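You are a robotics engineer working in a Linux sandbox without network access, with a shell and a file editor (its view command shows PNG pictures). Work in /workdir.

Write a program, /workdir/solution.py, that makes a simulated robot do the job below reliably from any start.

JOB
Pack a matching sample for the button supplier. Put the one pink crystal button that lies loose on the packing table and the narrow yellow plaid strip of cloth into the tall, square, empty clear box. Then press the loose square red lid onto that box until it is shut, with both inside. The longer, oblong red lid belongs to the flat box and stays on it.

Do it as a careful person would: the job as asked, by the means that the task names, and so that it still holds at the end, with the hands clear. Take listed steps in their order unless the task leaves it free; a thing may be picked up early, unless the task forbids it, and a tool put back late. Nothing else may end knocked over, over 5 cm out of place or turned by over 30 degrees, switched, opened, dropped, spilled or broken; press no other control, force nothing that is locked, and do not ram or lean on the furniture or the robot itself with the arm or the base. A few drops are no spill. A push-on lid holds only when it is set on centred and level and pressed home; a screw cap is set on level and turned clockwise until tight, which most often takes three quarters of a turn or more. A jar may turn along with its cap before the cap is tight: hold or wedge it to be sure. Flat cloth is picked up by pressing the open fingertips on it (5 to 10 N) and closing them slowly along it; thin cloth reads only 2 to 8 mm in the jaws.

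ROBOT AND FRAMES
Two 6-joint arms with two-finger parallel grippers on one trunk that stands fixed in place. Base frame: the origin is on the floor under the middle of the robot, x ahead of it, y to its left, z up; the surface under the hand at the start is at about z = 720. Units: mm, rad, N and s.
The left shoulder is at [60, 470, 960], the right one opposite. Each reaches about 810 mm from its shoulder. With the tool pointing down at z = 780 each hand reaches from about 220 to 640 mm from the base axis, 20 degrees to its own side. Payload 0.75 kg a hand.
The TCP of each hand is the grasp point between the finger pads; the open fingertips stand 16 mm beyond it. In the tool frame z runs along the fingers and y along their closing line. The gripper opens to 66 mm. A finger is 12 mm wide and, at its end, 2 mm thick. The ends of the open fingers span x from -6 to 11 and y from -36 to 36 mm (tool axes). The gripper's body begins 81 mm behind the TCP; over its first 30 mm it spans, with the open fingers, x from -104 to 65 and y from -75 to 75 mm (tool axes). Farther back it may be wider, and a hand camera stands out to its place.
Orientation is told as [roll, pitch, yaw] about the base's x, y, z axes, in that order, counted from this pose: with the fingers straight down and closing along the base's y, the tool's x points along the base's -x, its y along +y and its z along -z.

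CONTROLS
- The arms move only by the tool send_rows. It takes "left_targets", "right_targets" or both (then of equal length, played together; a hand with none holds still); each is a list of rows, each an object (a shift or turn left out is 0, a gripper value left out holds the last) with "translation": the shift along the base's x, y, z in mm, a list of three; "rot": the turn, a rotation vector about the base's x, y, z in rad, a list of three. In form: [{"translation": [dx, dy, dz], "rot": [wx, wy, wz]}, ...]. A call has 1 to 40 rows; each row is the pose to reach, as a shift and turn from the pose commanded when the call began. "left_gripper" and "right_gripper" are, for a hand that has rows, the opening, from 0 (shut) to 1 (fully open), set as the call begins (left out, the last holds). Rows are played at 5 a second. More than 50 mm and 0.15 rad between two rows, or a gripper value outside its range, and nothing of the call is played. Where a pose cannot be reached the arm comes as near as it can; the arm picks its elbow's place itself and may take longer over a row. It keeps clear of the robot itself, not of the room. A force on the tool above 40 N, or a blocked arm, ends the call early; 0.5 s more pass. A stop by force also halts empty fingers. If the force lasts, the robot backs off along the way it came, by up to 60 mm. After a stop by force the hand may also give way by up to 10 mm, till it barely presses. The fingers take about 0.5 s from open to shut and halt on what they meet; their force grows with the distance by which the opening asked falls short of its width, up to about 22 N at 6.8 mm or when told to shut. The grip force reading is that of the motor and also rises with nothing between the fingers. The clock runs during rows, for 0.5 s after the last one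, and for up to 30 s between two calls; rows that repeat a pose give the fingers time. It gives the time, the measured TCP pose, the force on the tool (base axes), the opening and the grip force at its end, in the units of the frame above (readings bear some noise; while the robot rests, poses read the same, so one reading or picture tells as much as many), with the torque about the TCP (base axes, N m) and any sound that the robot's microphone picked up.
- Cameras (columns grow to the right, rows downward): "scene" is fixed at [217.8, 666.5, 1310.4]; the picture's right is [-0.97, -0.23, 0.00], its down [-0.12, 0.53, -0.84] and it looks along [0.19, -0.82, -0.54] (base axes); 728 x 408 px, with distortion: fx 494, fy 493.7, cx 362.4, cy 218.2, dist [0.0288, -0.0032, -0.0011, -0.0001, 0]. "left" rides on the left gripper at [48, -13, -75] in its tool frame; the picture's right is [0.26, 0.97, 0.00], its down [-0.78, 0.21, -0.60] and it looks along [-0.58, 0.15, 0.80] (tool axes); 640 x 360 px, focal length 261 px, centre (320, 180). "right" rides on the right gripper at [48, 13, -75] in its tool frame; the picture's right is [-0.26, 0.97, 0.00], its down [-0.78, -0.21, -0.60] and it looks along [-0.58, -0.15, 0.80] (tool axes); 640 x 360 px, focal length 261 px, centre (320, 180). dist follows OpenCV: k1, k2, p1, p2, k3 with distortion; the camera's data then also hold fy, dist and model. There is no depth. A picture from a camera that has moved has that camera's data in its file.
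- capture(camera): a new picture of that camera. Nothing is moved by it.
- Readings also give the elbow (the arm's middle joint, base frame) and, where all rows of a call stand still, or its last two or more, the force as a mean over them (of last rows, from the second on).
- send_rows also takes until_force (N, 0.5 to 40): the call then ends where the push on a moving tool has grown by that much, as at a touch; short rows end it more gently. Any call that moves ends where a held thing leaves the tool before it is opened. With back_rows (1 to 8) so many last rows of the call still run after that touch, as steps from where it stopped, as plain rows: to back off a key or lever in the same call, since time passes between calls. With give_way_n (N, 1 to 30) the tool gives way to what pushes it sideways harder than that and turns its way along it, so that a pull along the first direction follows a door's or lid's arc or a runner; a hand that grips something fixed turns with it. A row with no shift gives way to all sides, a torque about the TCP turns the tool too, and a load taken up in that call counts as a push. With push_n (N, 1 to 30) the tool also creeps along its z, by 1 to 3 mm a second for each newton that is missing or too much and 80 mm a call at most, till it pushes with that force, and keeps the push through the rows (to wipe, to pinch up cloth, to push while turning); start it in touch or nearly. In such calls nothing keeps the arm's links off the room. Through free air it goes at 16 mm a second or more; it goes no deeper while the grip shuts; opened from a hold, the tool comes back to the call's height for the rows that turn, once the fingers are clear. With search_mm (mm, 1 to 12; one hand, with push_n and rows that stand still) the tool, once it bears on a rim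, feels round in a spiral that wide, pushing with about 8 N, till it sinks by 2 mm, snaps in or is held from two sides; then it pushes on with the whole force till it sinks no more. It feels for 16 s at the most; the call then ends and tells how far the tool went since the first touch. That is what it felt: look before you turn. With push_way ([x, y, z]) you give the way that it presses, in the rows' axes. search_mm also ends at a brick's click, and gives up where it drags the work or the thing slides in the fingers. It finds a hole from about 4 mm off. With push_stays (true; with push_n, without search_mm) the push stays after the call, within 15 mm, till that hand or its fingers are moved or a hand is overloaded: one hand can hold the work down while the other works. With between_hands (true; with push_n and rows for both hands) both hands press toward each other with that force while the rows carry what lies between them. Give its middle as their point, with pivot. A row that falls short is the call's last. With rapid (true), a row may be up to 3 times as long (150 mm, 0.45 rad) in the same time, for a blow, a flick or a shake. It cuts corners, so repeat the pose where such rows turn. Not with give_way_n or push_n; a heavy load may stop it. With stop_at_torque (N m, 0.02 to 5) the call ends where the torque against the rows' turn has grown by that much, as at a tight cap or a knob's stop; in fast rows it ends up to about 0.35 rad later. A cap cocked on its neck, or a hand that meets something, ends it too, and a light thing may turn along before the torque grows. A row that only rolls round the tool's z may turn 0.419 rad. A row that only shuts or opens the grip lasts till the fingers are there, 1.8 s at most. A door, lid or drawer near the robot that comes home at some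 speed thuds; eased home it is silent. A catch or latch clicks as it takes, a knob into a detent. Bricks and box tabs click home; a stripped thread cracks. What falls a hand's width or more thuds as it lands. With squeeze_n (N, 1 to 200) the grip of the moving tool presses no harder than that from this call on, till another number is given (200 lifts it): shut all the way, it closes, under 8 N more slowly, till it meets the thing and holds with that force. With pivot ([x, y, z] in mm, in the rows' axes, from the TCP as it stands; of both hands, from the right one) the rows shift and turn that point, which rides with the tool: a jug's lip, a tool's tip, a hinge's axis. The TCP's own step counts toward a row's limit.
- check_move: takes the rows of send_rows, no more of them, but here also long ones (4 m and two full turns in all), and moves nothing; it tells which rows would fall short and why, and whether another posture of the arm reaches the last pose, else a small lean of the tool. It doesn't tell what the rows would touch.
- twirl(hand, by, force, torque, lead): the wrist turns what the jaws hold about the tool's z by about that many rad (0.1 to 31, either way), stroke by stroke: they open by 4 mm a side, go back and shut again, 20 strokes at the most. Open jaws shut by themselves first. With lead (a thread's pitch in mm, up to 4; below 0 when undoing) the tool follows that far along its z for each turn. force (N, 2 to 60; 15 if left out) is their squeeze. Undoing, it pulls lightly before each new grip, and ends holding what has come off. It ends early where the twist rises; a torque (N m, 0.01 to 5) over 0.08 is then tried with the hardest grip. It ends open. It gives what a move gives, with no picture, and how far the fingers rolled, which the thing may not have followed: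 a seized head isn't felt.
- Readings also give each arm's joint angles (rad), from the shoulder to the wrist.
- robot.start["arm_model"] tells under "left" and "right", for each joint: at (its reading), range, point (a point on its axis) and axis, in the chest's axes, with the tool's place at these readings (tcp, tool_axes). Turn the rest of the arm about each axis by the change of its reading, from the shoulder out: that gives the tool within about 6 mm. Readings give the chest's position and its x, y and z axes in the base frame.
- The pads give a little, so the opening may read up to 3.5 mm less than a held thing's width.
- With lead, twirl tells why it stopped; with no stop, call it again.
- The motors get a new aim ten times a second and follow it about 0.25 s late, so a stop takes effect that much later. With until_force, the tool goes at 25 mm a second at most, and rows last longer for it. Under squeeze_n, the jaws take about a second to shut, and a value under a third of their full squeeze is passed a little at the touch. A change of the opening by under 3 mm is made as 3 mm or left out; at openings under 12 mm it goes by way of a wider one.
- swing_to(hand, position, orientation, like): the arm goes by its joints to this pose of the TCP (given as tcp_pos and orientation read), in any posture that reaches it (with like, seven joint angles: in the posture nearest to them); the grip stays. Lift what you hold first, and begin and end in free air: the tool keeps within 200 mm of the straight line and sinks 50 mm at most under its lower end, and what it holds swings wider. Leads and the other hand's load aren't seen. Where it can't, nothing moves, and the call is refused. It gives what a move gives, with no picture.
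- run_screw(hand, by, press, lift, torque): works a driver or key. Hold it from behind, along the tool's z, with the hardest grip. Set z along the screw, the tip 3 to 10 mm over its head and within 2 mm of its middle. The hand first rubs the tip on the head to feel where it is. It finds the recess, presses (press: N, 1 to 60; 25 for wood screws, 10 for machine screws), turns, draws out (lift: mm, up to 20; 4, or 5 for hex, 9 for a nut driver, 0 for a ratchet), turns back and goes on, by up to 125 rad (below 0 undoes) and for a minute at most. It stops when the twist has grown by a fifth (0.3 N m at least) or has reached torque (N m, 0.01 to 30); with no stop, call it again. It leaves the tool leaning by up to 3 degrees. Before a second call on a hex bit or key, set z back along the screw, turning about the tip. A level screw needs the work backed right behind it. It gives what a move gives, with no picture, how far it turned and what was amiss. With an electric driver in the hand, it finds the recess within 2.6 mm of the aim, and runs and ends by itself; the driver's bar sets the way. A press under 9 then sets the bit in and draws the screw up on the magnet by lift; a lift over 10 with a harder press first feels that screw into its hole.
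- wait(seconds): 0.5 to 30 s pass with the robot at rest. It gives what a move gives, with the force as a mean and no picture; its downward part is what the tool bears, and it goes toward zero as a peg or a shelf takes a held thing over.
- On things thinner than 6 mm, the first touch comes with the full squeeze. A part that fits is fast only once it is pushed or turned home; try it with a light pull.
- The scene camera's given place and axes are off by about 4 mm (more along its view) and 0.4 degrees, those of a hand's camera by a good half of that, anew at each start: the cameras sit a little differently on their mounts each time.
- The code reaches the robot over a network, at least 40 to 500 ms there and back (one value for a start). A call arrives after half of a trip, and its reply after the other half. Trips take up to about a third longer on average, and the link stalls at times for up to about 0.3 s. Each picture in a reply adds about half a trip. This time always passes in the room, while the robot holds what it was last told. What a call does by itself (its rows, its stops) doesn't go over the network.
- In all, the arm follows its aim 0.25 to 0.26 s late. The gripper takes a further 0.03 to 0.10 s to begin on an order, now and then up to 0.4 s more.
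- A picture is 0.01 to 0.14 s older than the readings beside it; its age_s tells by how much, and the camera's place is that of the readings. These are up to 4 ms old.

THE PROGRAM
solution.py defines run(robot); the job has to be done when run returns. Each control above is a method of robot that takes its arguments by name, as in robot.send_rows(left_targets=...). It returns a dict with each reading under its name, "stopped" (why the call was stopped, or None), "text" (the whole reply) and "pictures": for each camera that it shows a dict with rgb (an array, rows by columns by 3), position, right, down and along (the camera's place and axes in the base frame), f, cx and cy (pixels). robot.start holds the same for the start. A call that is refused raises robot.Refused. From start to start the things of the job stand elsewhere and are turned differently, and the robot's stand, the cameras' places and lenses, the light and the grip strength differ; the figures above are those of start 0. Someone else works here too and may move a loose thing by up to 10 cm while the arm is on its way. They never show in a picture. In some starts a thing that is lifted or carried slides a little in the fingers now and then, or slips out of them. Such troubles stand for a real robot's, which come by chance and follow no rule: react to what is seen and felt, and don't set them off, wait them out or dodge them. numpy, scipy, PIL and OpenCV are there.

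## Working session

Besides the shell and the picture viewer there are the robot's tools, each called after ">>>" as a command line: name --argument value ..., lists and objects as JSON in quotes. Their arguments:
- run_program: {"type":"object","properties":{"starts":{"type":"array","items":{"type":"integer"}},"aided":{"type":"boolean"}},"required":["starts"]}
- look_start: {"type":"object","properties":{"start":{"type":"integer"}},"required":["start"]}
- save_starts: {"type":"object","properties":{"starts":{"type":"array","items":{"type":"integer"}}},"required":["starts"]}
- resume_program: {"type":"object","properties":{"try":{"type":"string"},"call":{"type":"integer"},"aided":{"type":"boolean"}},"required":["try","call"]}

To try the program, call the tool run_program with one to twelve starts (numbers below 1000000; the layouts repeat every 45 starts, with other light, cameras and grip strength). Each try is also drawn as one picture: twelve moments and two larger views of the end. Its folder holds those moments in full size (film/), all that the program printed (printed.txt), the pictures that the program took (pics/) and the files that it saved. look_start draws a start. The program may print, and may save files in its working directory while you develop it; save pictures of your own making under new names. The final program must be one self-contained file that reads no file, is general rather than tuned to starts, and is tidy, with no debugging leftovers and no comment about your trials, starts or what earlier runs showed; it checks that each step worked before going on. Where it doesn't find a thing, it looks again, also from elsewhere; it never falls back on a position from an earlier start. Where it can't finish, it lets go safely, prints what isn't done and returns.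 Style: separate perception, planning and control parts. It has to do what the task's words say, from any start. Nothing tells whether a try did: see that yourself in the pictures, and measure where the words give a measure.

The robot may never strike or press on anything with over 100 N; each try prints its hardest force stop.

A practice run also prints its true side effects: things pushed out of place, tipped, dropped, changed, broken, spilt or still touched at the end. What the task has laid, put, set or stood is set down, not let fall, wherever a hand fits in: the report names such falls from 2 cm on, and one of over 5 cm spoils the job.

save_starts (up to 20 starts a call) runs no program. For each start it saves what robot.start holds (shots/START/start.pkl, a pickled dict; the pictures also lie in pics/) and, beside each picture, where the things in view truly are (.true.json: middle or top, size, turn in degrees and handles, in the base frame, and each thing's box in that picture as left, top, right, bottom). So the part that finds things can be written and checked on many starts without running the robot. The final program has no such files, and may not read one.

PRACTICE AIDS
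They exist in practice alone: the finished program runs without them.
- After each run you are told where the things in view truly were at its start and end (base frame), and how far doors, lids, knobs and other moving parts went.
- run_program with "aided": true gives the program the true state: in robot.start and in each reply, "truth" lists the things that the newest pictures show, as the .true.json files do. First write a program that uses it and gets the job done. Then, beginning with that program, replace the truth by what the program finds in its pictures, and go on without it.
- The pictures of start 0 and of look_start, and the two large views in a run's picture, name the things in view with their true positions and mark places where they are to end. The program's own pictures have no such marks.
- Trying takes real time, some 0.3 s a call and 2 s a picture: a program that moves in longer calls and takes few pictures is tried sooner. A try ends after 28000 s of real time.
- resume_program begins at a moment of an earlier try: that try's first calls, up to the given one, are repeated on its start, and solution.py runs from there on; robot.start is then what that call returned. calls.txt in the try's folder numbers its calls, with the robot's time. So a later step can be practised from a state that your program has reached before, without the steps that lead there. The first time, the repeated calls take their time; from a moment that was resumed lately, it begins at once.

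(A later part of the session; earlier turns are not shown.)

```bash
cd /workdir && cat build.sh && cat src/z_dev.py src/y_drop.py && cat src/a_base.py
```

```text
#!/bin/bash
cd /workdir; cat src/a_base.py src/b_see.py src/c_plan.py src/d_act.py src/e_job.py > solution.py
[ -n "$1" ] && cat src/z_dev.py >> solution.py
[ -n "$2" ] && { echo "MODE='$2'; SEED=${3:-0}"; cat src/y_$1.py; } >> solution.py
python3 -c "import ast;ast.parse(open('solution.py').read())"; wc -l solution.py


# ---- development logging (not part of the final program)
import pickle, time, traceback, zlib
np.set_printoptions(suppress=True, precision=1, linewidth=200)
LOG = []; TRUTH = {}; EV = []
def note(*a):
    EV.append(' '.join(str(x) for x in a))
class Spy:
    def __init__(s, robot): s.r = robot; s.start = robot.start; s.Refused = robot.Refused; LOG.append(('start', None, s.slim(robot.start))); s.truth(robot.start)
    def slim(s, rep):
        rep = dict(rep); rep['pictures'] = {k: {**v, 'rgb': None} for k, v in rep.get('pictures', {}).items()}; rep['truth'] = [x for x in rep.get('truth', []) if 'lilac' not in x['name'] and x['centre'][1] < 400]; return rep
    def truth(s, rep):
        for x in rep.get('truth', []):
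            n = {'tall lidded box': 'box', 'plaid strip': 'strip', 'crystal button': 'button'}.get(x['name'], x['name'])
            if n == 'lid' and x['size'][0] > 150: n = 'oblong lid'
            if n == 'button' and x['centre'][1] > 370 and x['centre'][0] > 440 or n == 'lid' and x['centre'][1] > 350: continue
            TRUTH[n] = x
    def send_rows(s, **k):
        rep = s.r.send_rows(**k); LOG.append(('send', k, s.slim(rep)))
        if rep.get('heard') or rep['stopped']: note('   !!', rep.get('heard'), rep['stopped'])
        return rep
    def capture(s, **k):
        rep = s.r.capture(**k); LOG.append(('cap', k, s.slim(rep))); s.truth(rep); return rep
def wrap_method(cls, name, after):
    f = getattr(cls, name)
    def g(self, *a, **k):
        r = f(self, *a, **k); after(self, r, *a, **k); return r
    setattr(cls, name, g)
def before_method(cls, name):
    f = getattr(cls, name)
    def g(self, *a, **k):
        note(f'== {name} #{len(LOG)-1} t={self.link.reading["time_s"]}', *[getattr(x, 'name', x) for x in a if isinstance(x, (str, Load, dict))]); return f(self, *a, **k)
    setattr(cls, name, g)
FITS = []
def _match(w, fit, picture, name): FITS.append(f'{name[:3]}:' + ('-' if fit is None else f'{fit.support:.2f}/{fit.coverage:.2f}/{fit.surprise:.0f}'))
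def _observe(j, r, camera):
    o = []
    for n in sorted(r[1]):
        p = j.world._locate(n, r[0].joints, j.world.state)[0]; t = TRUTH.get(n)
        if n != 'oblong lid': o.append(f"{n}{p[:3,3]} y{yaw_of(p)/DEGREE:.0f} t{tilt_of(p)/DEGREE:.1f}" + (f" T{t['centre']} y{t['yaw']} t{t['tilt']}" if t else ''))
    note(f'  see #{len(LOG)-1}', camera, *FITS[-6:][:3], *o); FITS.clear()
def _move(a, miss, *goals, **k): k.get('touching') and k.get('pace') == 4 and abs(miss[2]) < 1.2 or note(f'  mv #{len(LOG)-1}', a.side[0], goals[-1][:3, 3], 'miss', miss, 'op', a.opening(), 'F', a.link.reading[a.side + '_force'], 'str', round(a.chain.stretch(goals[-1])), 'touch' if k.get('touching') else '')
def _sight(j, r, name, picture): note('  sight', name, picture.camera, r, TRUTH.get(name, {}).get('centre', ''))
wrap_method(World, 'match', _match); wrap_method(Job, 'observe', _observe); wrap_method(Arm, 'move', _move); wrap_method(Job, 'sight', _sight)
wrap_method(Arm, 'grip', lambda a, r, o: note('  grip', a.side[0], o, '->', r))
wrap_method(World, 'find', lambda w, r, p, n: (note('  find', n, p.camera, r, *FITS[-6:], w.pose(n)[:3, 3] if r else ''), FITS.clear()))
for _n in 'survey calibrate slide_box position_box restore_box pick deposit pack pick_lid turn_lid_over confirm_lid set_lid_on press_lid close_box set_down recover'.split(): before_method(Job, _n)
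_run = run; _print = print
def print(*a): note('PRINT', *a); _print(*a)
def run(robot):
    t0 = time.process_time()
    try: _run(Spy(robot))
    except Exception: note(traceback.format_exc()); _print(traceback.format_exc()[-600:])
    finally:
        note('cpu', time.process_time() - t0)
        open('events.txt', 'w').write('\n'.join(EV) + '\n')
        if type(robot).__name__ != 'Fake': pickle.dump(LOG, open('log.pkl', 'wb'))

# ---- practice only: skip the packing and let the lid fall once, to rehearse the recovery
def _nopack(job, load): job.packed.add(load.name)
Job.pack = _nopack
_pick_lid = Job.pick_lid
def _dropping(job):
    global LID
    _pick_lid(job)
    if getattr(job, 'dropped', False): return
    job.dropped = True
    if MODE == 'upside':
        keep, LID = LID, Load('lid', 1.2, 14.0, TABLE + 135)
        try: job.turn_lid_over(); job.set_down()
        finally: LID = keep
        raise Mishap('turned over on purpose')
    side = job.held[0]; arm = job.arms[side]; rng = np.random.default_rng(int(abs(job.link.robot.start['left_tcp_pos'][2] * 10 + job.link.robot.start['right_tcp_pos'][0] * 100)) + SEED)
    inhand = job.world.pose('lid'); box = job.box_pose(); here = arm.pose(); centre = (here @ inhand)[:3, 3]
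    for _ in range(500):
        share = rng.uniform(0.2, 0.8); spot = centre * (1 - share) + share * box[:3, 3] + rng.normal(0, 35, 3); spot[2] = TABLE + 130; tilt = rng.uniform(5, 60) * DEGREE
        hand = turn(z=rng.uniform(0, 6.28)) @ invert(inhand); out = np.r_[hand[:2, 3], 0] / np.linalg.norm(hand[:2, 3])
        hand = shift(*spot) @ turn(*np.cross(out, [0, 0, tilt])) @ hand
        hand[2, 3] += max(0, TABLE + 100 - transform(hand @ inhand, SHAPES['lid'].hull)[:, 2].min())
        if job.planner.fits(side, hand, 30, job.planner.obstacles('box', 'oblong lid'), 20): break
    else: note('no drop pose'); return
    note('DROP', hand[:3, 3], tilt / DEGREE)
    job.travel(side, job.planner.eased(side, placed_at(here, [*here[:2, 3] - [30, 0], TABLE + 200])), pace=20); job.travel(side, hand, pace=20)
    arm.grip(30); arm.move(job.planner.eased(side, shift(z=30) @ hand))
    raise Mishap('dropped on purpose')
Job.pick_lid = _dropping
"""Pack the loose pink button and the plaid strip into the tall clear box and press its lid shut.

Perception fits the outlines of known shapes in the pictures and feeds them to one filter, which
estimates where the things are and how far the joint readings and the cameras are off.  Planning
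chooses hand poses and sliding paths from these estimates.  Control moves the soft arms to true
poses.  The job strings the steps together and checks each of them.

Lengths are in mm and angles in rad.  A pose is a 4 x 4 matrix; a hand's pose is that of the point
between its fingertips, with the tool's axes.
"""
from collections import namedtuple
from itertools import islice, product

import cv2
import numpy as np
from scipy.spatial.transform import Rotation

SIDES = ("left", "right")
TABLE = 720.0
WORK_AREA = ((150.0, 730.0), (-330.0, 470.0))
BOX_HEIGHT = 93.0
BOX_WALL = 55.0
LID_RIM = 55.0
LID_SKIRT = 61.0
LID_RECESS = 5.0
LID_SEAT = 92.5
DEGREE = np.pi / 180


class Trouble(Exception):
    """A step cannot be finished."""


# ======================================================================================
# Geometry
# ======================================================================================

def shift(x=0.0, y=0.0, z=0.0):
    pose = np.eye(4)
    pose[:3, 3] = x, y, z
    return pose


def turn(x=0.0, y=0.0, z=0.0):
    """The pose that turns by a rotation vector."""
    pose = np.eye(4)
    pose[:3, :3] = cv2.Rodrigues(np.array([x, y, z], float))[0]
    return pose


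def from_twist(twist):
    return shift(*twist[:3]) @ turn(*twist[3:])


def to_twist(pose):
    return np.r_[pose[:3, 3], Rotation.from_matrix(pose[:3, :3]).as_rotvec()]


def invert(pose):
    inverse = np.eye(4)
    inverse[:3, :3] = pose[:3, :3].T
    inverse[:3, 3] = -pose[:3, 3] @ pose[:3, :3]
    return inverse


def transform(pose, points):
    return np.asarray(points, float) @ pose[:3, :3].T + pose[:3, 3]


def adjoint(pose):
    """Carries a twist from the pose's own frame to its parent frame."""
    rotation = pose[:3, :3]
    return np.block([[rotation, np.cross(pose[:3, 3], rotation.T).T], [np.zeros((3, 3)), rotation]])


def from_axes(axes, position):
    """The pose with these three axes, made exactly square."""
    left, _, right = np.linalg.svd(np.array(axes, float).T)
    pose = shift(*position)
    pose[:3, :3] = left @ right
    return pose


def upright(x, y, z, yaw=0.0):
    return shift(x, y, z) @ turn(z=yaw)


def placed_at(pose, position):
    moved = pose.copy()
    moved[:3, 3] = position
    return moved


def yaw_of(pose):
    return np.arctan2(pose[1, 0], pose[0, 0])


def tilt_of(pose):
    return np.arccos(np.clip(pose[2, 2], -1, 1))


def step_between(start, end):
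    """Shift and rotation vector from one pose to another, in base axes."""
    return np.r_[end[:3, 3] - start[:3, 3], to_twist(end @ invert(start))[3:]]


def blend(start, end, share):
    step = step_between(start, end) * share
    return placed_at(turn(*step[3:]) @ start, start[:3, 3] + step[:3])


def flat_distance(a, b):
    return float(np.hypot(*(a[:2, 3] - b[:2, 3])))


def wrap(angle, period=2 * np.pi):
    return (angle + period / 2) % period - period / 2


DOWN = turn(y=np.pi)
FINGERTIP = shift(5.5, 0.0, 16.0)


class Kinematics:
    """The chain of one arm, from its six joint angles to the fingertips."""

    JOINTS = [0, 1, 3, 4, 5, 6]
    WRIST = np.array([-5.5, 0.0, -216.0])

    def __init__(self, start, side):
        model, chest = start["arm_model"][side], np.array(start["chest position"])
        self.zero = np.array(model["at"])[self.JOINTS]
        self.limits = np.array(model["range"])[self.JOINTS].T
        self.points = np.array(model["point"])[self.JOINTS] + chest
        self.axes = np.array(model["axis"])[self.JOINTS]
        self.axes /= np.linalg.norm(self.axes, axis=1, keepdims=True)
        self.home = from_axes(model["tool_axes"], model["tcp"] + chest) @ FINGERTIP
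        self.shoulder = self.points[1]

    def chain(self, joints):
        """The hand's pose and, column by column, each joint's twist in the base frame."""
        pose, points, axes = np.eye(4), [], []
        for angle, point, axis in zip(joints - self.zero, self.points, self.axes):
            points.append(transform(pose, point))
            axes.append(pose[:3, :3] @ axis)
            link = turn(*(axis * angle))
            link[:3, 3] = point - link[:3, :3] @ point
            pose = pose @ link
        return pose @ self.home, np.c_[np.cross(points, axes), axes].T

    def hand(self, joints):
        return self.chain(joints)[0]

    def solve(self, goal, joints):
        """Joint angles for a pose, near the given ones; None if there are none."""
        weights = np.repeat([1.0, 200.0], 3)
        for _ in range(40):
            pose, twists = self.chain(joints)
            error = step_between(pose, goal) * weights
            if np.abs(error).max() < 0.02:
                return joints
            slope = adjoint(shift(*-pose[:3, 3])) @ twists * weights[:, None]
            step = np.linalg.solve(slope.T @ slope + 25 * np.eye(6), slope.T @ error)
            joints = joints + step * min(1.0, 0.4 / np.abs(step).max())
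        return None

    def posture(self, goal):
        """Joint angles for a pose with the elbow up and the forearm unrolled unless the hand is level; or None."""
        bearing = self.bearing(transform(goal, self.WRIST))
        ahead = self.bearing(transform(self.home, self.WRIST))
        waist = self.zero[0] + (bearing - ahead) * np.sign(self.axes[0, 2])
        level = goal[2, 2] > -0.4
        joints = np.array([waist, 0.3, 1.5, 0.0, 1.2, 0.0])
        pose, twists = self.chain(joints)
        joints[3] = 1.8 * level * np.sign(np.cross(pose[:3, 2], goal[:3, 2]) @ twists[3:, 3])
        pose, twists = self.chain(joints)
        across = (invert(pose) @ goal)[:2, :2]
        roll = np.arctan2(across[1, 0] - across[0, 1], across[0, 0] + across[1, 1])
        joints[5] = roll * np.sign(twists[3:, 5] @ pose[:3, 2])
        joints = self.solve(goal, joints)
        if joints is None:
            return None
        joints[5] = wrap(joints[5])
        inside = (joints > self.limits[0] + 0.15) & (joints < self.limits[1] - 0.15)
        return joints if inside.all() and abs(joints[3]) < 1.3 + 1.2 * level and joints[4] > 0.25 else None

    def stretch(self, pose):
        """How far the wrist is from the shoulder."""
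        return float(np.linalg.norm(transform(pose, self.WRIST) - self.shoulder))

    def bearing(self, point):
        return np.arctan2(point[1] - self.shoulder[1], point[0] - self.shoulder[0])

    def range_to(self, points):
        return np.linalg.norm(points[..., :2] - self.shoulder[:2], axis=-1)
```

```bash
cd /workdir && cat src/b_see.py
```

```text
# ======================================================================================
# Perception
# ======================================================================================

def rounded_ring(half_x, half_y, radius, z):
    angles = (np.arange(4)[:, None] + np.linspace(0, 1, 7)) * np.pi / 2
    corners = np.array([[1, 1], [-1, 1], [-1, -1], [1, -1]]) * [half_x - radius, half_y - radius]
    x, y = corners[:, :1] + radius * np.cos(angles), corners[:, 1:] + radius * np.sin(angles)
    return np.c_[x.ravel(), y.ravel(), np.full(x.size, z)]


def lid_hull(half_x, half_y, radius):
    profile = ((0.7, -8.6), (0.0, 5.6), (0.4, 7.0), (1.4, 8.1), (3.0, 8.6))
    return np.vstack([rounded_ring(half_x - inset, half_y - inset, radius - inset, z) for inset, z in profile])


def make_shape(parts, feature, contrast, symmetry, heights, freedom):
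    rests = [upright(0, 0, TABLE + height, yaw) for height in heights for yaw in np.arange(0, symmetry - 1e-6, 7.5 * DEGREE)]
    return Shape(parts, np.vstack(parts), feature, contrast, symmetry, rests, freedom)


def leaning_rests(hull):
    """The ways in which a square lid may lean on something or lie askew on the box."""
    rests = []
    for tilt, toward, yaw in product((20, 38, 55, 72), np.arange(0, 360, 30), np.arange(0, 90, 15)):
        attitude = turn(z=toward * DEGREE) @ turn(y=tilt * DEGREE) @ turn(z=yaw * DEGREE)
        heights = [-transform(attitude, hull)[:, 2].min()] + [BOX_HEIGHT] * (tilt < 45)
        rests += [shift(z=TABLE + height) @ attitude for height in heights]
    return rests


Shape = namedtuple("Shape", "parts hull feature contrast symmetry rests freedom")
BOX_FLANGE = np.vstack([rounded_ring(59, 59, 26.5, 91.8), rounded_ring(59, 59, 26.5, 89.8)])
BOX_BODY = np.vstack([rounded_ring(55, 55, 23, 89.8), rounded_ring(49.1, 49.1, 21.5, 1.5)])
SHAPES = {
    "lid": make_shape([lid_hull(62.3, 62.3, 28.6)], "red", 0.15, np.pi / 2, (9, 40, 70, 96), (14, 12)),
    "oblong lid": make_shape([lid_hull(84.8, 48.8, 29.4)], "red", 0.15, np.pi, [59.5], (1, 0.3)),
    "box": make_shape([BOX_FLANGE, BOX_BODY], "tint", 0.016, np.pi / 2, [0], (0.3, 0.1)),
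}
LEANING = leaning_rests(SHAPES["lid"].hull)
Fit = namedtuple("Fit", "view information gradient support coverage surprise searched")


def table_white(rgb):
    """The colour in which a camera shows the white table."""
    pixels = rgb.reshape(-1, 3)[::7].astype(np.float32)
    order = np.argsort(pixels.sum(axis=1))
    return np.median(pixels[order[int(0.8 * len(order)):int(0.95 * len(order))]], axis=0)


class Picture:
    """One picture: its lens, its colour features and the joint readings that belong to it."""

    def __init__(self, camera, data, joints, white):
        self.camera, self.joints = camera, joints
        self.focal = np.array([data["f"], data.get("fy", data["f"])])
        self.centre = np.array([data["cx"], data["cy"]]) - 0.5
        self.distortion = np.zeros(5) if data.get("dist") is None else np.array(data["dist"], float)
        colour = cv2.GaussianBlur(data["rgb"].astype(np.float32), (0, 0), 0.7) / white
        red, green, blue = cv2.split(colour)
        brightest, self.grey = colour.max(axis=2), colour.mean(axis=2)
        self.features = {
            "red": red - green,
            "tint": cv2.GaussianBlur(blue - red, (0, 0), 0.7),
            "pink": np.minimum(red - green, 2.5 * (blue - green)) / (brightest + 0.1),
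            "yellow": (np.minimum(red, green) - blue - np.abs(red - 1.15 * green) / 2) / (brightest + 0.1),
        }
        self.is_red = (red - np.maximum(green, blue)) > 0.35 * brightest + 0.03
        self.is_dark = (brightest < 0.36) & ~self.is_red
        self.is_plain = (brightest - colour.min(axis=2) < 0.17 * brightest) & (brightest > 0.42)
        self.is_smooth = np.abs(self.grey - cv2.blur(self.grey, (5, 5))) < 0.03
        self.is_burnt = (data["rgb"].min(axis=2) > 251).astype(np.float32)
        self.blind = {"red": self.is_dark.astype(np.float32), "tint": (~self.is_plain).astype(np.float32)}

    def take_dark_as_background(self):
        """For views in which no part of the robot can be in front of the lid."""
        self.blind["red"] = np.zeros_like(self.grey)

    def project(self, points):
        """Pixels of points that are given in the camera's frame."""
        plane = points[..., :2] / np.maximum(points[..., 2:], 1.0)
        if self.distortion.any():
            k1, k2, p1, p2, k3 = self.distortion
            x, y = plane[..., 0], plane[..., 1]
            r2 = np.minimum(x * x + y * y, 2.0)
            gain = 1 + r2 * (k1 + r2 * (k2 + r2 * k3)) + 2 * (p1 * y + p2 * x)
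            plane = np.stack([x * gain + p2 * r2, y * gain + p1 * r2], axis=-1)
        return plane * self.focal + self.centre

    def cast(self, camera, pixels, height):
        """Where the rays through these pixels meet a level plane."""
        plane = (np.reshape(pixels, (-1, 1, 2)) - self.centre) / self.focal
        plane = cv2.undistortPoints(plane, np.eye(3), self.distortion)[:, 0]
        rays = np.c_[plane, np.ones(len(plane))] @ camera[:3, :3].T
        return camera[:3, 3] + rays * (height - camera[2, 3]) / np.minimum(rays[:, 2:], -1e-3)

    def top_view(self, camera, image, middle, height, half, outside=0.0):
        """An image resampled onto a level square, one cell to the mm, with rows along x."""
        steps = np.arange(-half, half + 1.0)
        x, y = np.meshgrid(middle[0] + steps, middle[1] + steps, indexing="ij")
        points = np.stack([x, y, np.full_like(x, height)], axis=-1)
        return sample(image, self.project(transform(invert(camera), points)), outside)


def sample(image, pixels, outside=0.0):
    return cv2.remap(image.astype(np.float32, copy=False), pixels.astype(np.float32), None,
                     cv2.INTER_LINEAR, borderMode=cv2.BORDER_CONSTANT, borderValue=outside)


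def silhouette(picture, hull, view, count):
    """Points along a convex body's outline: on the body, in the picture, and outward normals."""
    seen = transform(view, hull)
    pixels = picture.project(seen)
    first = cv2.convexHull(pixels.astype(np.float32), returnPoints=False)[:, 0]
    second = np.roll(first, -1)
    sides = pixels[second] - pixels[first]
    lengths = np.hypot(*sides.T) + 1e-9
    ends = np.cumsum(lengths)
    along = np.arange(count) * ends[-1] / count
    k = np.searchsorted(ends, along, "right")
    share = 1 - (ends[k] - along) / lengths[k]
    depth = np.maximum(seen[:, 2], 1.0)
    share = share * depth[first[k]] / (share * depth[first[k]] + (1 - share) * depth[second[k]])
    points = hull[first[k]] + share[:, None] * (hull[second[k]] - hull[first[k]])
    normals = sides[k, ::-1] * [1, -1] / lengths[k, None]
    return points, picture.project(transform(view, points)), normals


def beyond(ring, pixels):
    """How far pixels lie outside a silhouette."""
    _, rim, normals = ring
    return (pixels @ normals.T - np.sum(rim * normals, axis=1)).max(axis=1)


def outline(picture, shape, view, cover):
    """The silhouette of a shape made of convex parts, less what lies near or behind a covering body."""
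    rings = [silhouette(picture, part, view, 40 + 120 // len(shape.parts)) for part in shape.parts]
    points, pixels, normals = (np.vstack(column) for column in zip(*rings))
    keep = np.all([beyond(ring, pixels) > -0.05 for ring in rings], axis=0)
    if cover is not None:
        keep &= beyond(silhouette(picture, cover, view, 40), pixels) > 5 * picture.focal[0] / view[2, 3]
    return points[keep], pixels[keep], normals[keep]


def outline_score(picture, shape, pixels, normals, gap):
    """How well each row of pixels runs along the edge of the shape's colour; 1 is best."""
    inner, outer = pixels - gap * normals, pixels + gap * normals
    feature, blind = picture.features[shape.feature], picture.blind[shape.feature]
    inside = sample(feature, inner)
    score = np.clip((inside - sample(feature, outer)) / shape.contrast, -1, 1)
    if shape.feature == "red":
        score = np.where(inside > shape.contrast, np.maximum(score, 0.25), -1)
    return np.where(sample(blind, inner, 1) + sample(blind, outer, 1) > 0.3, 0.1, score).mean(axis=1)


def find_edges(picture, shape, pixels, normals, reach):
    """For each outline point: was an edge found, is it hidden, and how far out does it lie."""
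    def across(image):
        return np.mean([sample(image, lines + k * beside) for k in range(-2, 3)], axis=0)

    steps = np.arange(-reach - 1.5, reach + 1.6, 0.5)
    lines = pixels[:, None] + steps[:, None] * normals[:, None]
    beside = 1.5 * normals[:, None, ::-1] * [1, -1]
    values = across(picture.features[shape.feature])
    blind = cv2.dilate(sample(picture.blind[shape.feature], lines, 1), np.ones((1, 11))) > 0.3
    drop, hidden = values[:, :-4] - values[:, 4:], blind[:, blind.shape[1] // 2]
    if shape.feature == "red":
        hidden = hidden | (values.min(axis=1) > shape.contrast) & (values[:, -1] > 0.5 * values[:, 0])
    else:
        grey = across(picture.grey)
        lighter = grey[:, :-4] - grey[:, 4:]
        drop += 0.2 * np.maximum(lighter * (grey[:, 4:] < 0.8), -lighter * (grey[:, 4:] > 0.55))
        hidden = hidden | (sample(picture.is_burnt, lines).mean(axis=1) > 0.8)
    drop = np.where(blind[:, 2:-2], 0, drop)
    steps, before, peak, after = steps[3:-3], drop[:, :-2], drop[:, 1:-1], drop[:, 2:]
    is_peak = (peak > 0.5 * shape.contrast) & (peak >= np.maximum(before, after)) & (np.minimum(before, after) > 0)
    best = np.argmax(is_peak * np.sqrt(np.abs(peak)) * np.exp(-0.5 * (steps / reach) ** 2), axis=1)
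    found, before, peak, after = (table[np.arange(len(best)), best] for table in (is_peak, before, peak, after))
    offset = steps[best] + 0.25 * (before - after) / np.minimum(before - 2 * peak + after, -1e-6)
    return found & ~hidden, hidden, offset


def pixel_slopes(picture, view, points):
    """How the pixels of a shape's points move with a twist of the shape."""
    seen = transform(view, points)
    depth = np.maximum(seen[:, 2], 1.0)[:, None, None]
    by_shift = np.concatenate([np.broadcast_to(np.eye(2), (len(seen), 2, 2)), -seen[:, :2, None] / depth], axis=2)
    by_shift = by_shift * picture.focal[:, None] / depth @ view[:3, :3]
    return np.concatenate([by_shift, np.cross(points[:, None], by_shift)], axis=2)


def coarse_offset(picture, shape, view, spread, ring):
    """The shift in the picture, within the uncertainty, that lays the outline on its edges."""
    points, pixels, normals = (column[::2] for column in ring)
    slopes = pixel_slopes(picture, view, points)
    common = slopes.mean(axis=0)
    scatter = common @ spread @ common.T + np.eye(2)
    warp = np.sqrt(np.einsum("nij,jk,nik->n", slopes - common, spread, slopes - common).mean())
    gap = float(np.clip(warp, 2, 6))
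    radius = min(3.5 * np.sqrt(np.linalg.eigvalsh(scatter)[-1]), 90)
    offsets = np.reshape(np.meshgrid(*2 * [np.linspace(-radius, radius, 2 * int(radius / gap * 1.5) + 1)]), (2, -1)).T
    unlikely = np.einsum("ni,ij,nj->n", offsets, np.linalg.inv(scatter), offsets)
    scores = outline_score(picture, shape, pixels + offsets[:, None], normals, gap) - 0.005 * unlikely
    return offsets[np.argmax(scores)], gap, radius


def fit_outline(picture, shape, view, spread, cover=None):
    """Lays a shape on its edges, given its expected pose in the camera and that pose's covariance."""
    if view[2, 3] < 40 or np.abs(view[:2, 3]).max() > 2 * view[2, 3]:
        return None
    tolerance = max(0.9 if shape.feature == "red" else 1.3, 0.8 * picture.focal[0] / np.linalg.norm(view[:3, 3]))
    ring = outline(picture, shape, view, cover)
    if len(ring[0]) < 30:
        return None
    offset, gap, radius = coarse_offset(picture, shape, view, spread, ring)
    error = np.zeros(6)
    for reach in np.ceil(np.array([2 * gap, 2 * gap, 1.5 * gap, gap, 2, 2]) * max(1, tolerance / 1.5)):
        current = view @ from_twist(error)
        points, pixels, normals = outline(picture, shape, current, cover)
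        found, hidden, distance = find_edges(picture, shape, pixels + offset, normals, reach)
        if found.sum() < 15:
            return None
        slopes = np.einsum("ni,nij->nj", normals, pixel_slopes(picture, current, points))[found]
        misses = distance[found]
        distance = misses + normals[found] @ offset
        for _ in range(4):
            weights = 0.12 / (0.5 * tolerance) ** 2 / (1 + (misses / max(reach / 4, 0.5 * tolerance)) ** 2)
            information, gradient = slopes.T * weights @ slopes, slopes.T * weights @ distance
            step = np.linalg.solve(np.eye(6) + spread @ information, spread @ gradient - error)
            misses = distance - slopes @ step
        error, offset = error + step, np.zeros(2)
    good = np.sum(np.abs(misses) < tolerance)
    return Fit(current, information, gradient, good / np.sum(~hidden), good / len(hidden),
               error @ np.linalg.solve(spread, error), radius > 20 * tolerance)


def is_sound(fit):
    """The farther a fit lies from what was expected, the more of its outline must be seen."""
    return (fit is not None and fit.support > 0.58 + 0.012 * fit.surprise + 0.12 * fit.searched
            and fit.coverage > 0.25 + 0.2 * fit.searched)


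def sweep(picture, camera, shape, rests):
    """Moves a shape over the table in each resting pose; yields the best matches with their scores."""
    cell, to_camera = 72.0, invert(camera)
    grid = np.array([(x, y, 0.0) for x, y in product(np.arange(-34, 35, 4), repeat=2)]) @ camera[:3, :3]
    for x, y in product(*(np.arange(low + cell / 2, high + cell / 2, cell) for low, high in WORK_AREA)):
        for height in {round(rest[2, 3] / 15) for rest in rests}:
            middle = transform(to_camera, [x, y, 15 * height + shape.hull[:, 2].mean()])
            if middle[2] < 100 or np.any(np.abs(picture.project(middle) - picture.centre) > picture.centre + 30):
                continue
            offsets = grid
            if shape.feature == "red":
                offsets = grid[sample(picture.is_red, picture.project(middle + grid[None]))[0] > 0.5]
            for rest in rests:
                if len(offsets) and round(rest[2, 3] / 15) == height:
                    view = to_camera @ shift(x, y) @ rest
                    points, _, normals = silhouette(picture, shape.hull, view, 48)
                    pixels = picture.project(transform(view, points) + offsets[:, None])
                    scores = outline_score(picture, shape, pixels, normals, max(2.0, 3.0 * picture.focal[0] / middle[2]))
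                    if scores.max() > 0.4:
                        yield scores.max(), camera @ shift(*offsets[np.argmax(scores)]) @ view


def distinct(matches):
    """The poses of scored matches, best first, without those that are much like a better one."""
    poses = []
    for _, pose in sorted(matches, key=lambda match: -match[0]):
        if not any(np.linalg.norm(pose[:3, 3] - other[:3, 3]) < 25 and pose[:3, 2] @ other[:3, 2] > 0.96 for other in poses):
            poses.append(pose)
            yield pose


class World:
    """A Kalman filter over the joint offsets, the cameras' mounts and the poses of the things."""

    CAMERAS = ("left", "right", "scene")
    BLOCKS = ("left joints", "right joints", "jitter") + CAMERAS + tuple(SHAPES)

    def __init__(self, start, chains, joints):
        self.chains, self.state, self.holder = chains, {"jitter": np.eye(4)}, {}
        self.covariance = np.zeros((6 * len(self.BLOCKS),) * 2)
        self.last_joints, self.lid_may_lean = dict(joints), False
        for side in SIDES:
            self.state[side + " joints"] = np.zeros(6)
            self._reset(side + " joints", np.array([1.2, 1.5, 1.5, 2.5, 2.5, 2.5]) * DEGREE)
        for camera in self.CAMERAS:
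            data = start["pictures"][camera]
            pose = from_axes([data["right"], data["down"], data["along"]], data["position"])
            if camera in SIDES:
                pose = invert(chains[camera].hand(joints[camera])) @ pose
            self.state[camera] = pose
            self._reset(camera, np.repeat([1.7, 0.25 * DEGREE] if camera in SIDES else [5, 0.4 * DEGREE], 3))

    def _span(self, block):
        first = 6 * self.BLOCKS.index(block)
        return slice(first, first + 6)

    def _reset(self, block, deviations):
        span = self._span(block)
        self.covariance[span, :] = self.covariance[:, span] = 0
        self.covariance[span, span] = np.diag(np.square(deviations))

    def _locate(self, name, joints, state):
        """The pose of a camera or thing, and its twist in the base frame for each filter entry."""
        pose, slopes = state[name], np.zeros((6, len(self.covariance)))
        side = name if name in SIDES else self.holder.get(name)
        if side:
            hand, slopes[:, self._span(side + " joints")] = self.chains[side].chain(
                joints[side] + state[side + " joints"])
            pose = hand @ pose
        slopes[:, self._span(name)] = adjoint(pose)
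        if name in self.CAMERAS:
            pose = pose @ state["jitter"]
            slopes[:, self._span("jitter")] = adjoint(pose)
        return pose, slopes

    def _view(self, picture, name, state):
        camera, camera_slopes = self._locate(picture.camera, picture.joints, state)
        thing, thing_slopes = self._locate(name, picture.joints, state)
        return invert(camera) @ thing, adjoint(invert(thing)) @ (thing_slopes - camera_slopes)

    def _corrected(self, change):
        return {block: value + change[self._span(block)] if value.ndim == 1
                else value @ from_twist(change[self._span(block)]) for block, value in self.state.items()}

    def offsets(self, side):
        return self.state[side + " joints"]

    def knows(self, name):
        return name in self.state

    def pose(self, name):
        """A thing's pose: in the base frame, or in the frame of the hand that holds it."""
        return self.state[name]

    def camera(self, picture):
        return self._locate(picture.camera, picture.joints, self.state)[0]

    def put(self, name, pose, across, height, tilt, yaw, holder=None):
        """Starts a thing's estimate afresh, with these standard deviations."""
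        self.state[name], self.holder[name] = pose, holder
        self._reset(name, [across, across, height, tilt * DEGREE, tilt * DEGREE, yaw * DEGREE])

    def loosen(self, name):
        """Allows for a nudge to a thing that stands on the table."""
        if self.knows(name):
            self.put(name, self.state[name], 5, 0.5, 0.2, 3)

    def forget(self, name):
        self.state.pop(name, None)
        self.holder.pop(name, None)

    def begin(self, picture):
        """Allows for the sag that changes with the posture and for each picture's own error."""
        for side in SIDES:
            travel = np.abs(picture.joints[side] - self.last_joints[side]).max()
            span = self._span(side + " joints")
            self.covariance[span, span] += np.eye(6) * travel * (0.12 * DEGREE) ** 2
        self.last_joints = picture.joints
        self.state["jitter"] = np.eye(4)
        self._reset("jitter", np.repeat([1.0, 0.15 * DEGREE], 3))

    def match(self, picture, name):
        view, slopes = self._view(picture, name, self.state)
        cover, neighbour = None, {"lid": "oblong lid", "oblong lid": "lid"}.get(name)
        if self.knows(neighbour):
            cover = transform(invert(view) @ self._view(picture, neighbour, self.state)[0], SHAPES[neighbour].hull)
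        return fit_outline(picture, SHAPES[name], view, slopes @ self.covariance @ slopes.T, cover)

    def absorb(self, picture, name, fit):
        change = np.zeros(len(self.covariance))
        for _ in range(3):
            view, slopes = self._view(picture, name, self._corrected(change))
            miss = to_twist(invert(fit.view) @ view) - slopes @ change
            link = self.covariance @ slopes.T
            gain = link @ np.linalg.inv(np.eye(6) + fit.information @ slopes @ link)
            change = gain @ (fit.gradient - fit.information @ miss)
        self.state = self._corrected(change)
        self.covariance -= gain @ fit.information @ link.T
        self.covariance = (self.covariance + self.covariance.T) / 2

    def track(self, picture, name):
        """Refines a thing's pose from a picture; False if it does not show where expected."""
        fit = self.match(picture, name) if self.knows(name) else None
        if not is_sound(fit):
            return False
        self.absorb(picture, name, fit)
        return True

    def candidates(self, picture, name):
        """Rough poses, best first, at which a thing may stand in a picture."""
        camera, shape = self.camera(picture), SHAPES[name]
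        rests = shape.rests + LEANING * (name == "lid" and self.lid_may_lean)
        found = islice(distinct(sweep(picture, camera, shape, rests)), 12)
        return [pose for pose in found if name != "box" or looks_empty(picture, camera, pose)]

    def assume(self, name, pose):
        """Starts a thing's estimate from a rough pose, keeping to the side that was called its front."""
        if self.knows(name) and not self.holder[name]:
            step = SHAPES[name].symmetry
            pose = pose @ turn(z=step * round((yaw_of(self.pose(name)) - yaw_of(pose)) / step))
        self.put(name, pose, 15, *SHAPES[name].freedom, 6)

    def find(self, picture, name):
        """Searches a whole picture for a thing and starts its estimate anew; False if it is not there."""
        saved = dict(self.state), dict(self.holder), self.covariance
        best = 0.45, None
        for pose in self.candidates(picture, name):
            self.covariance = saved[2].copy()
            self.assume(name, pose)
            fit = self.match(picture, name)
            if is_sound(fit) and fit.coverage > best[0]:
                best = fit.coverage, pose, fit
        self.state, self.holder, self.covariance = saved
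        if best[1] is None:
            return False
        self.assume(name, best[1])
        self.absorb(picture, name, self.match(picture, name))
        return True


def looks_empty(picture, camera, box):
    """Tells the box from the clear tubs that are full of buttons."""
    steps = np.linspace(-42, 42, 22)
    floor = np.array([[(x, y, z) for x, y in product(steps, steps)] for z in (5.0, 50.0)])
    pixels = picture.project(transform(invert(camera) @ box, floor))
    packed = (picture.features["yellow"] > 0.1) | (picture.features["pink"] > 0.1)
    counted = sample(~(picture.is_dark | picture.is_red | packed), pixels) > 0.9
    return counted.any() and sample(picture.is_plain & picture.is_smooth, pixels)[counted].mean() > 0.6


def coloured_patches(picture, camera, mask, height):
    """The middle and area of each patch of a mask that lies in the work area, on a level plane."""
    for contour in cv2.findContours(mask.astype(np.uint8), cv2.RETR_EXTERNAL, cv2.CHAIN_APPROX_NONE)[0]:
        if len(contour) < 6:
            continue
        outline = picture.cast(camera, cv2.convexHull(contour).astype(float), height)
        moments = cv2.moments(outline[:, :2].astype(np.float32))
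        if moments["m00"] > 1:
            middle = np.array([moments["m10"] / moments["m00"], moments["m01"] / moments["m00"], height])
            if all(low < value < high for value, (low, high) in zip(middle, WORK_AREA)):
                yield middle, moments["m00"]


def find_button(picture, camera, expected=None, height=TABLE + 2.6):
    """The middle of the pink button that lies by itself on a smooth ground, or None."""
    pink, best = picture.features["pink"] > 0.13, (0.83, None)
    ignored = picture.is_dark | picture.is_red | (picture.features["yellow"] > 0.1)
    counted = cv2.dilate(ignored.astype(np.uint8), np.ones((5, 5))) == 0
    radius = np.hypot(*np.mgrid[-40:41, -40:41])
    for middle, area in coloured_patches(picture, camera, pink, height):
        if 55 < area < 260:
            around = (radius > 13) & (radius < 40) & (picture.top_view(camera, counted, middle, height, 40) > 0.9)
            if around.sum() > 1200:
                smooth = picture.top_view(camera, picture.is_smooth & ~pink, middle, height, 40)
                score = smooth[around].mean() - 0.08 * abs(np.log(area / 130))
                if expected is not None and np.linalg.norm(middle - expected) < 60:
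                    score += 0.3
                if score > best[0]:
                    best = score, middle
    return best[1]


Strip = namedtuple("Strip", "middle points depth")


def find_strip(picture, camera, height=TABLE + 1):
    """The yellow plaid strip: its middle, its points, and a map of their distance from its edge."""
    yellow = picture.features["yellow"]
    joined = cv2.morphologyEx((yellow > 0.2).astype(np.uint8), cv2.MORPH_CLOSE, np.ones((5, 5)))
    disc, half, best = cv2.getStructuringElement(cv2.MORPH_ELLIPSE, (13, 13)), 85, (200, None)
    for middle, area in coloured_patches(picture, camera, joined, height):
        if not 120 < area < 7000:
            continue
        colour, plain, smooth = (picture.top_view(camera, image, middle, height, half)
                                 for image in (yellow, picture.is_plain, picture.is_smooth))
        cloth = cv2.morphologyEx((colour > 0.2).astype(np.uint8), cv2.MORPH_CLOSE, disc) & (plain < 0.5)
        labels = cv2.connectedComponents(cv2.dilate(cloth, disc))[1] * cloth
        if not labels.any():
            continue
        cloth = (labels == np.bincount(labels[labels > 0]).argmax()).astype(np.uint8)
        around = cv2.dilate(cloth, disc, iterations=3) > cv2.dilate(cloth, disc)
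        merit = np.percentile(colour[cloth > 0], 75) + 0.4 * np.mean((plain * smooth)[around])
        if best[0] < cloth.sum() < 3000 and merit > 0.47:
            cells = np.argwhere(cloth)[::5]
            points = np.c_[cells - half, np.zeros(len(cells))] + middle
            best = cloth.sum(), Strip(middle, points, cv2.distanceTransform(cloth, cv2.DIST_L2, 5))
    return best[1]
```

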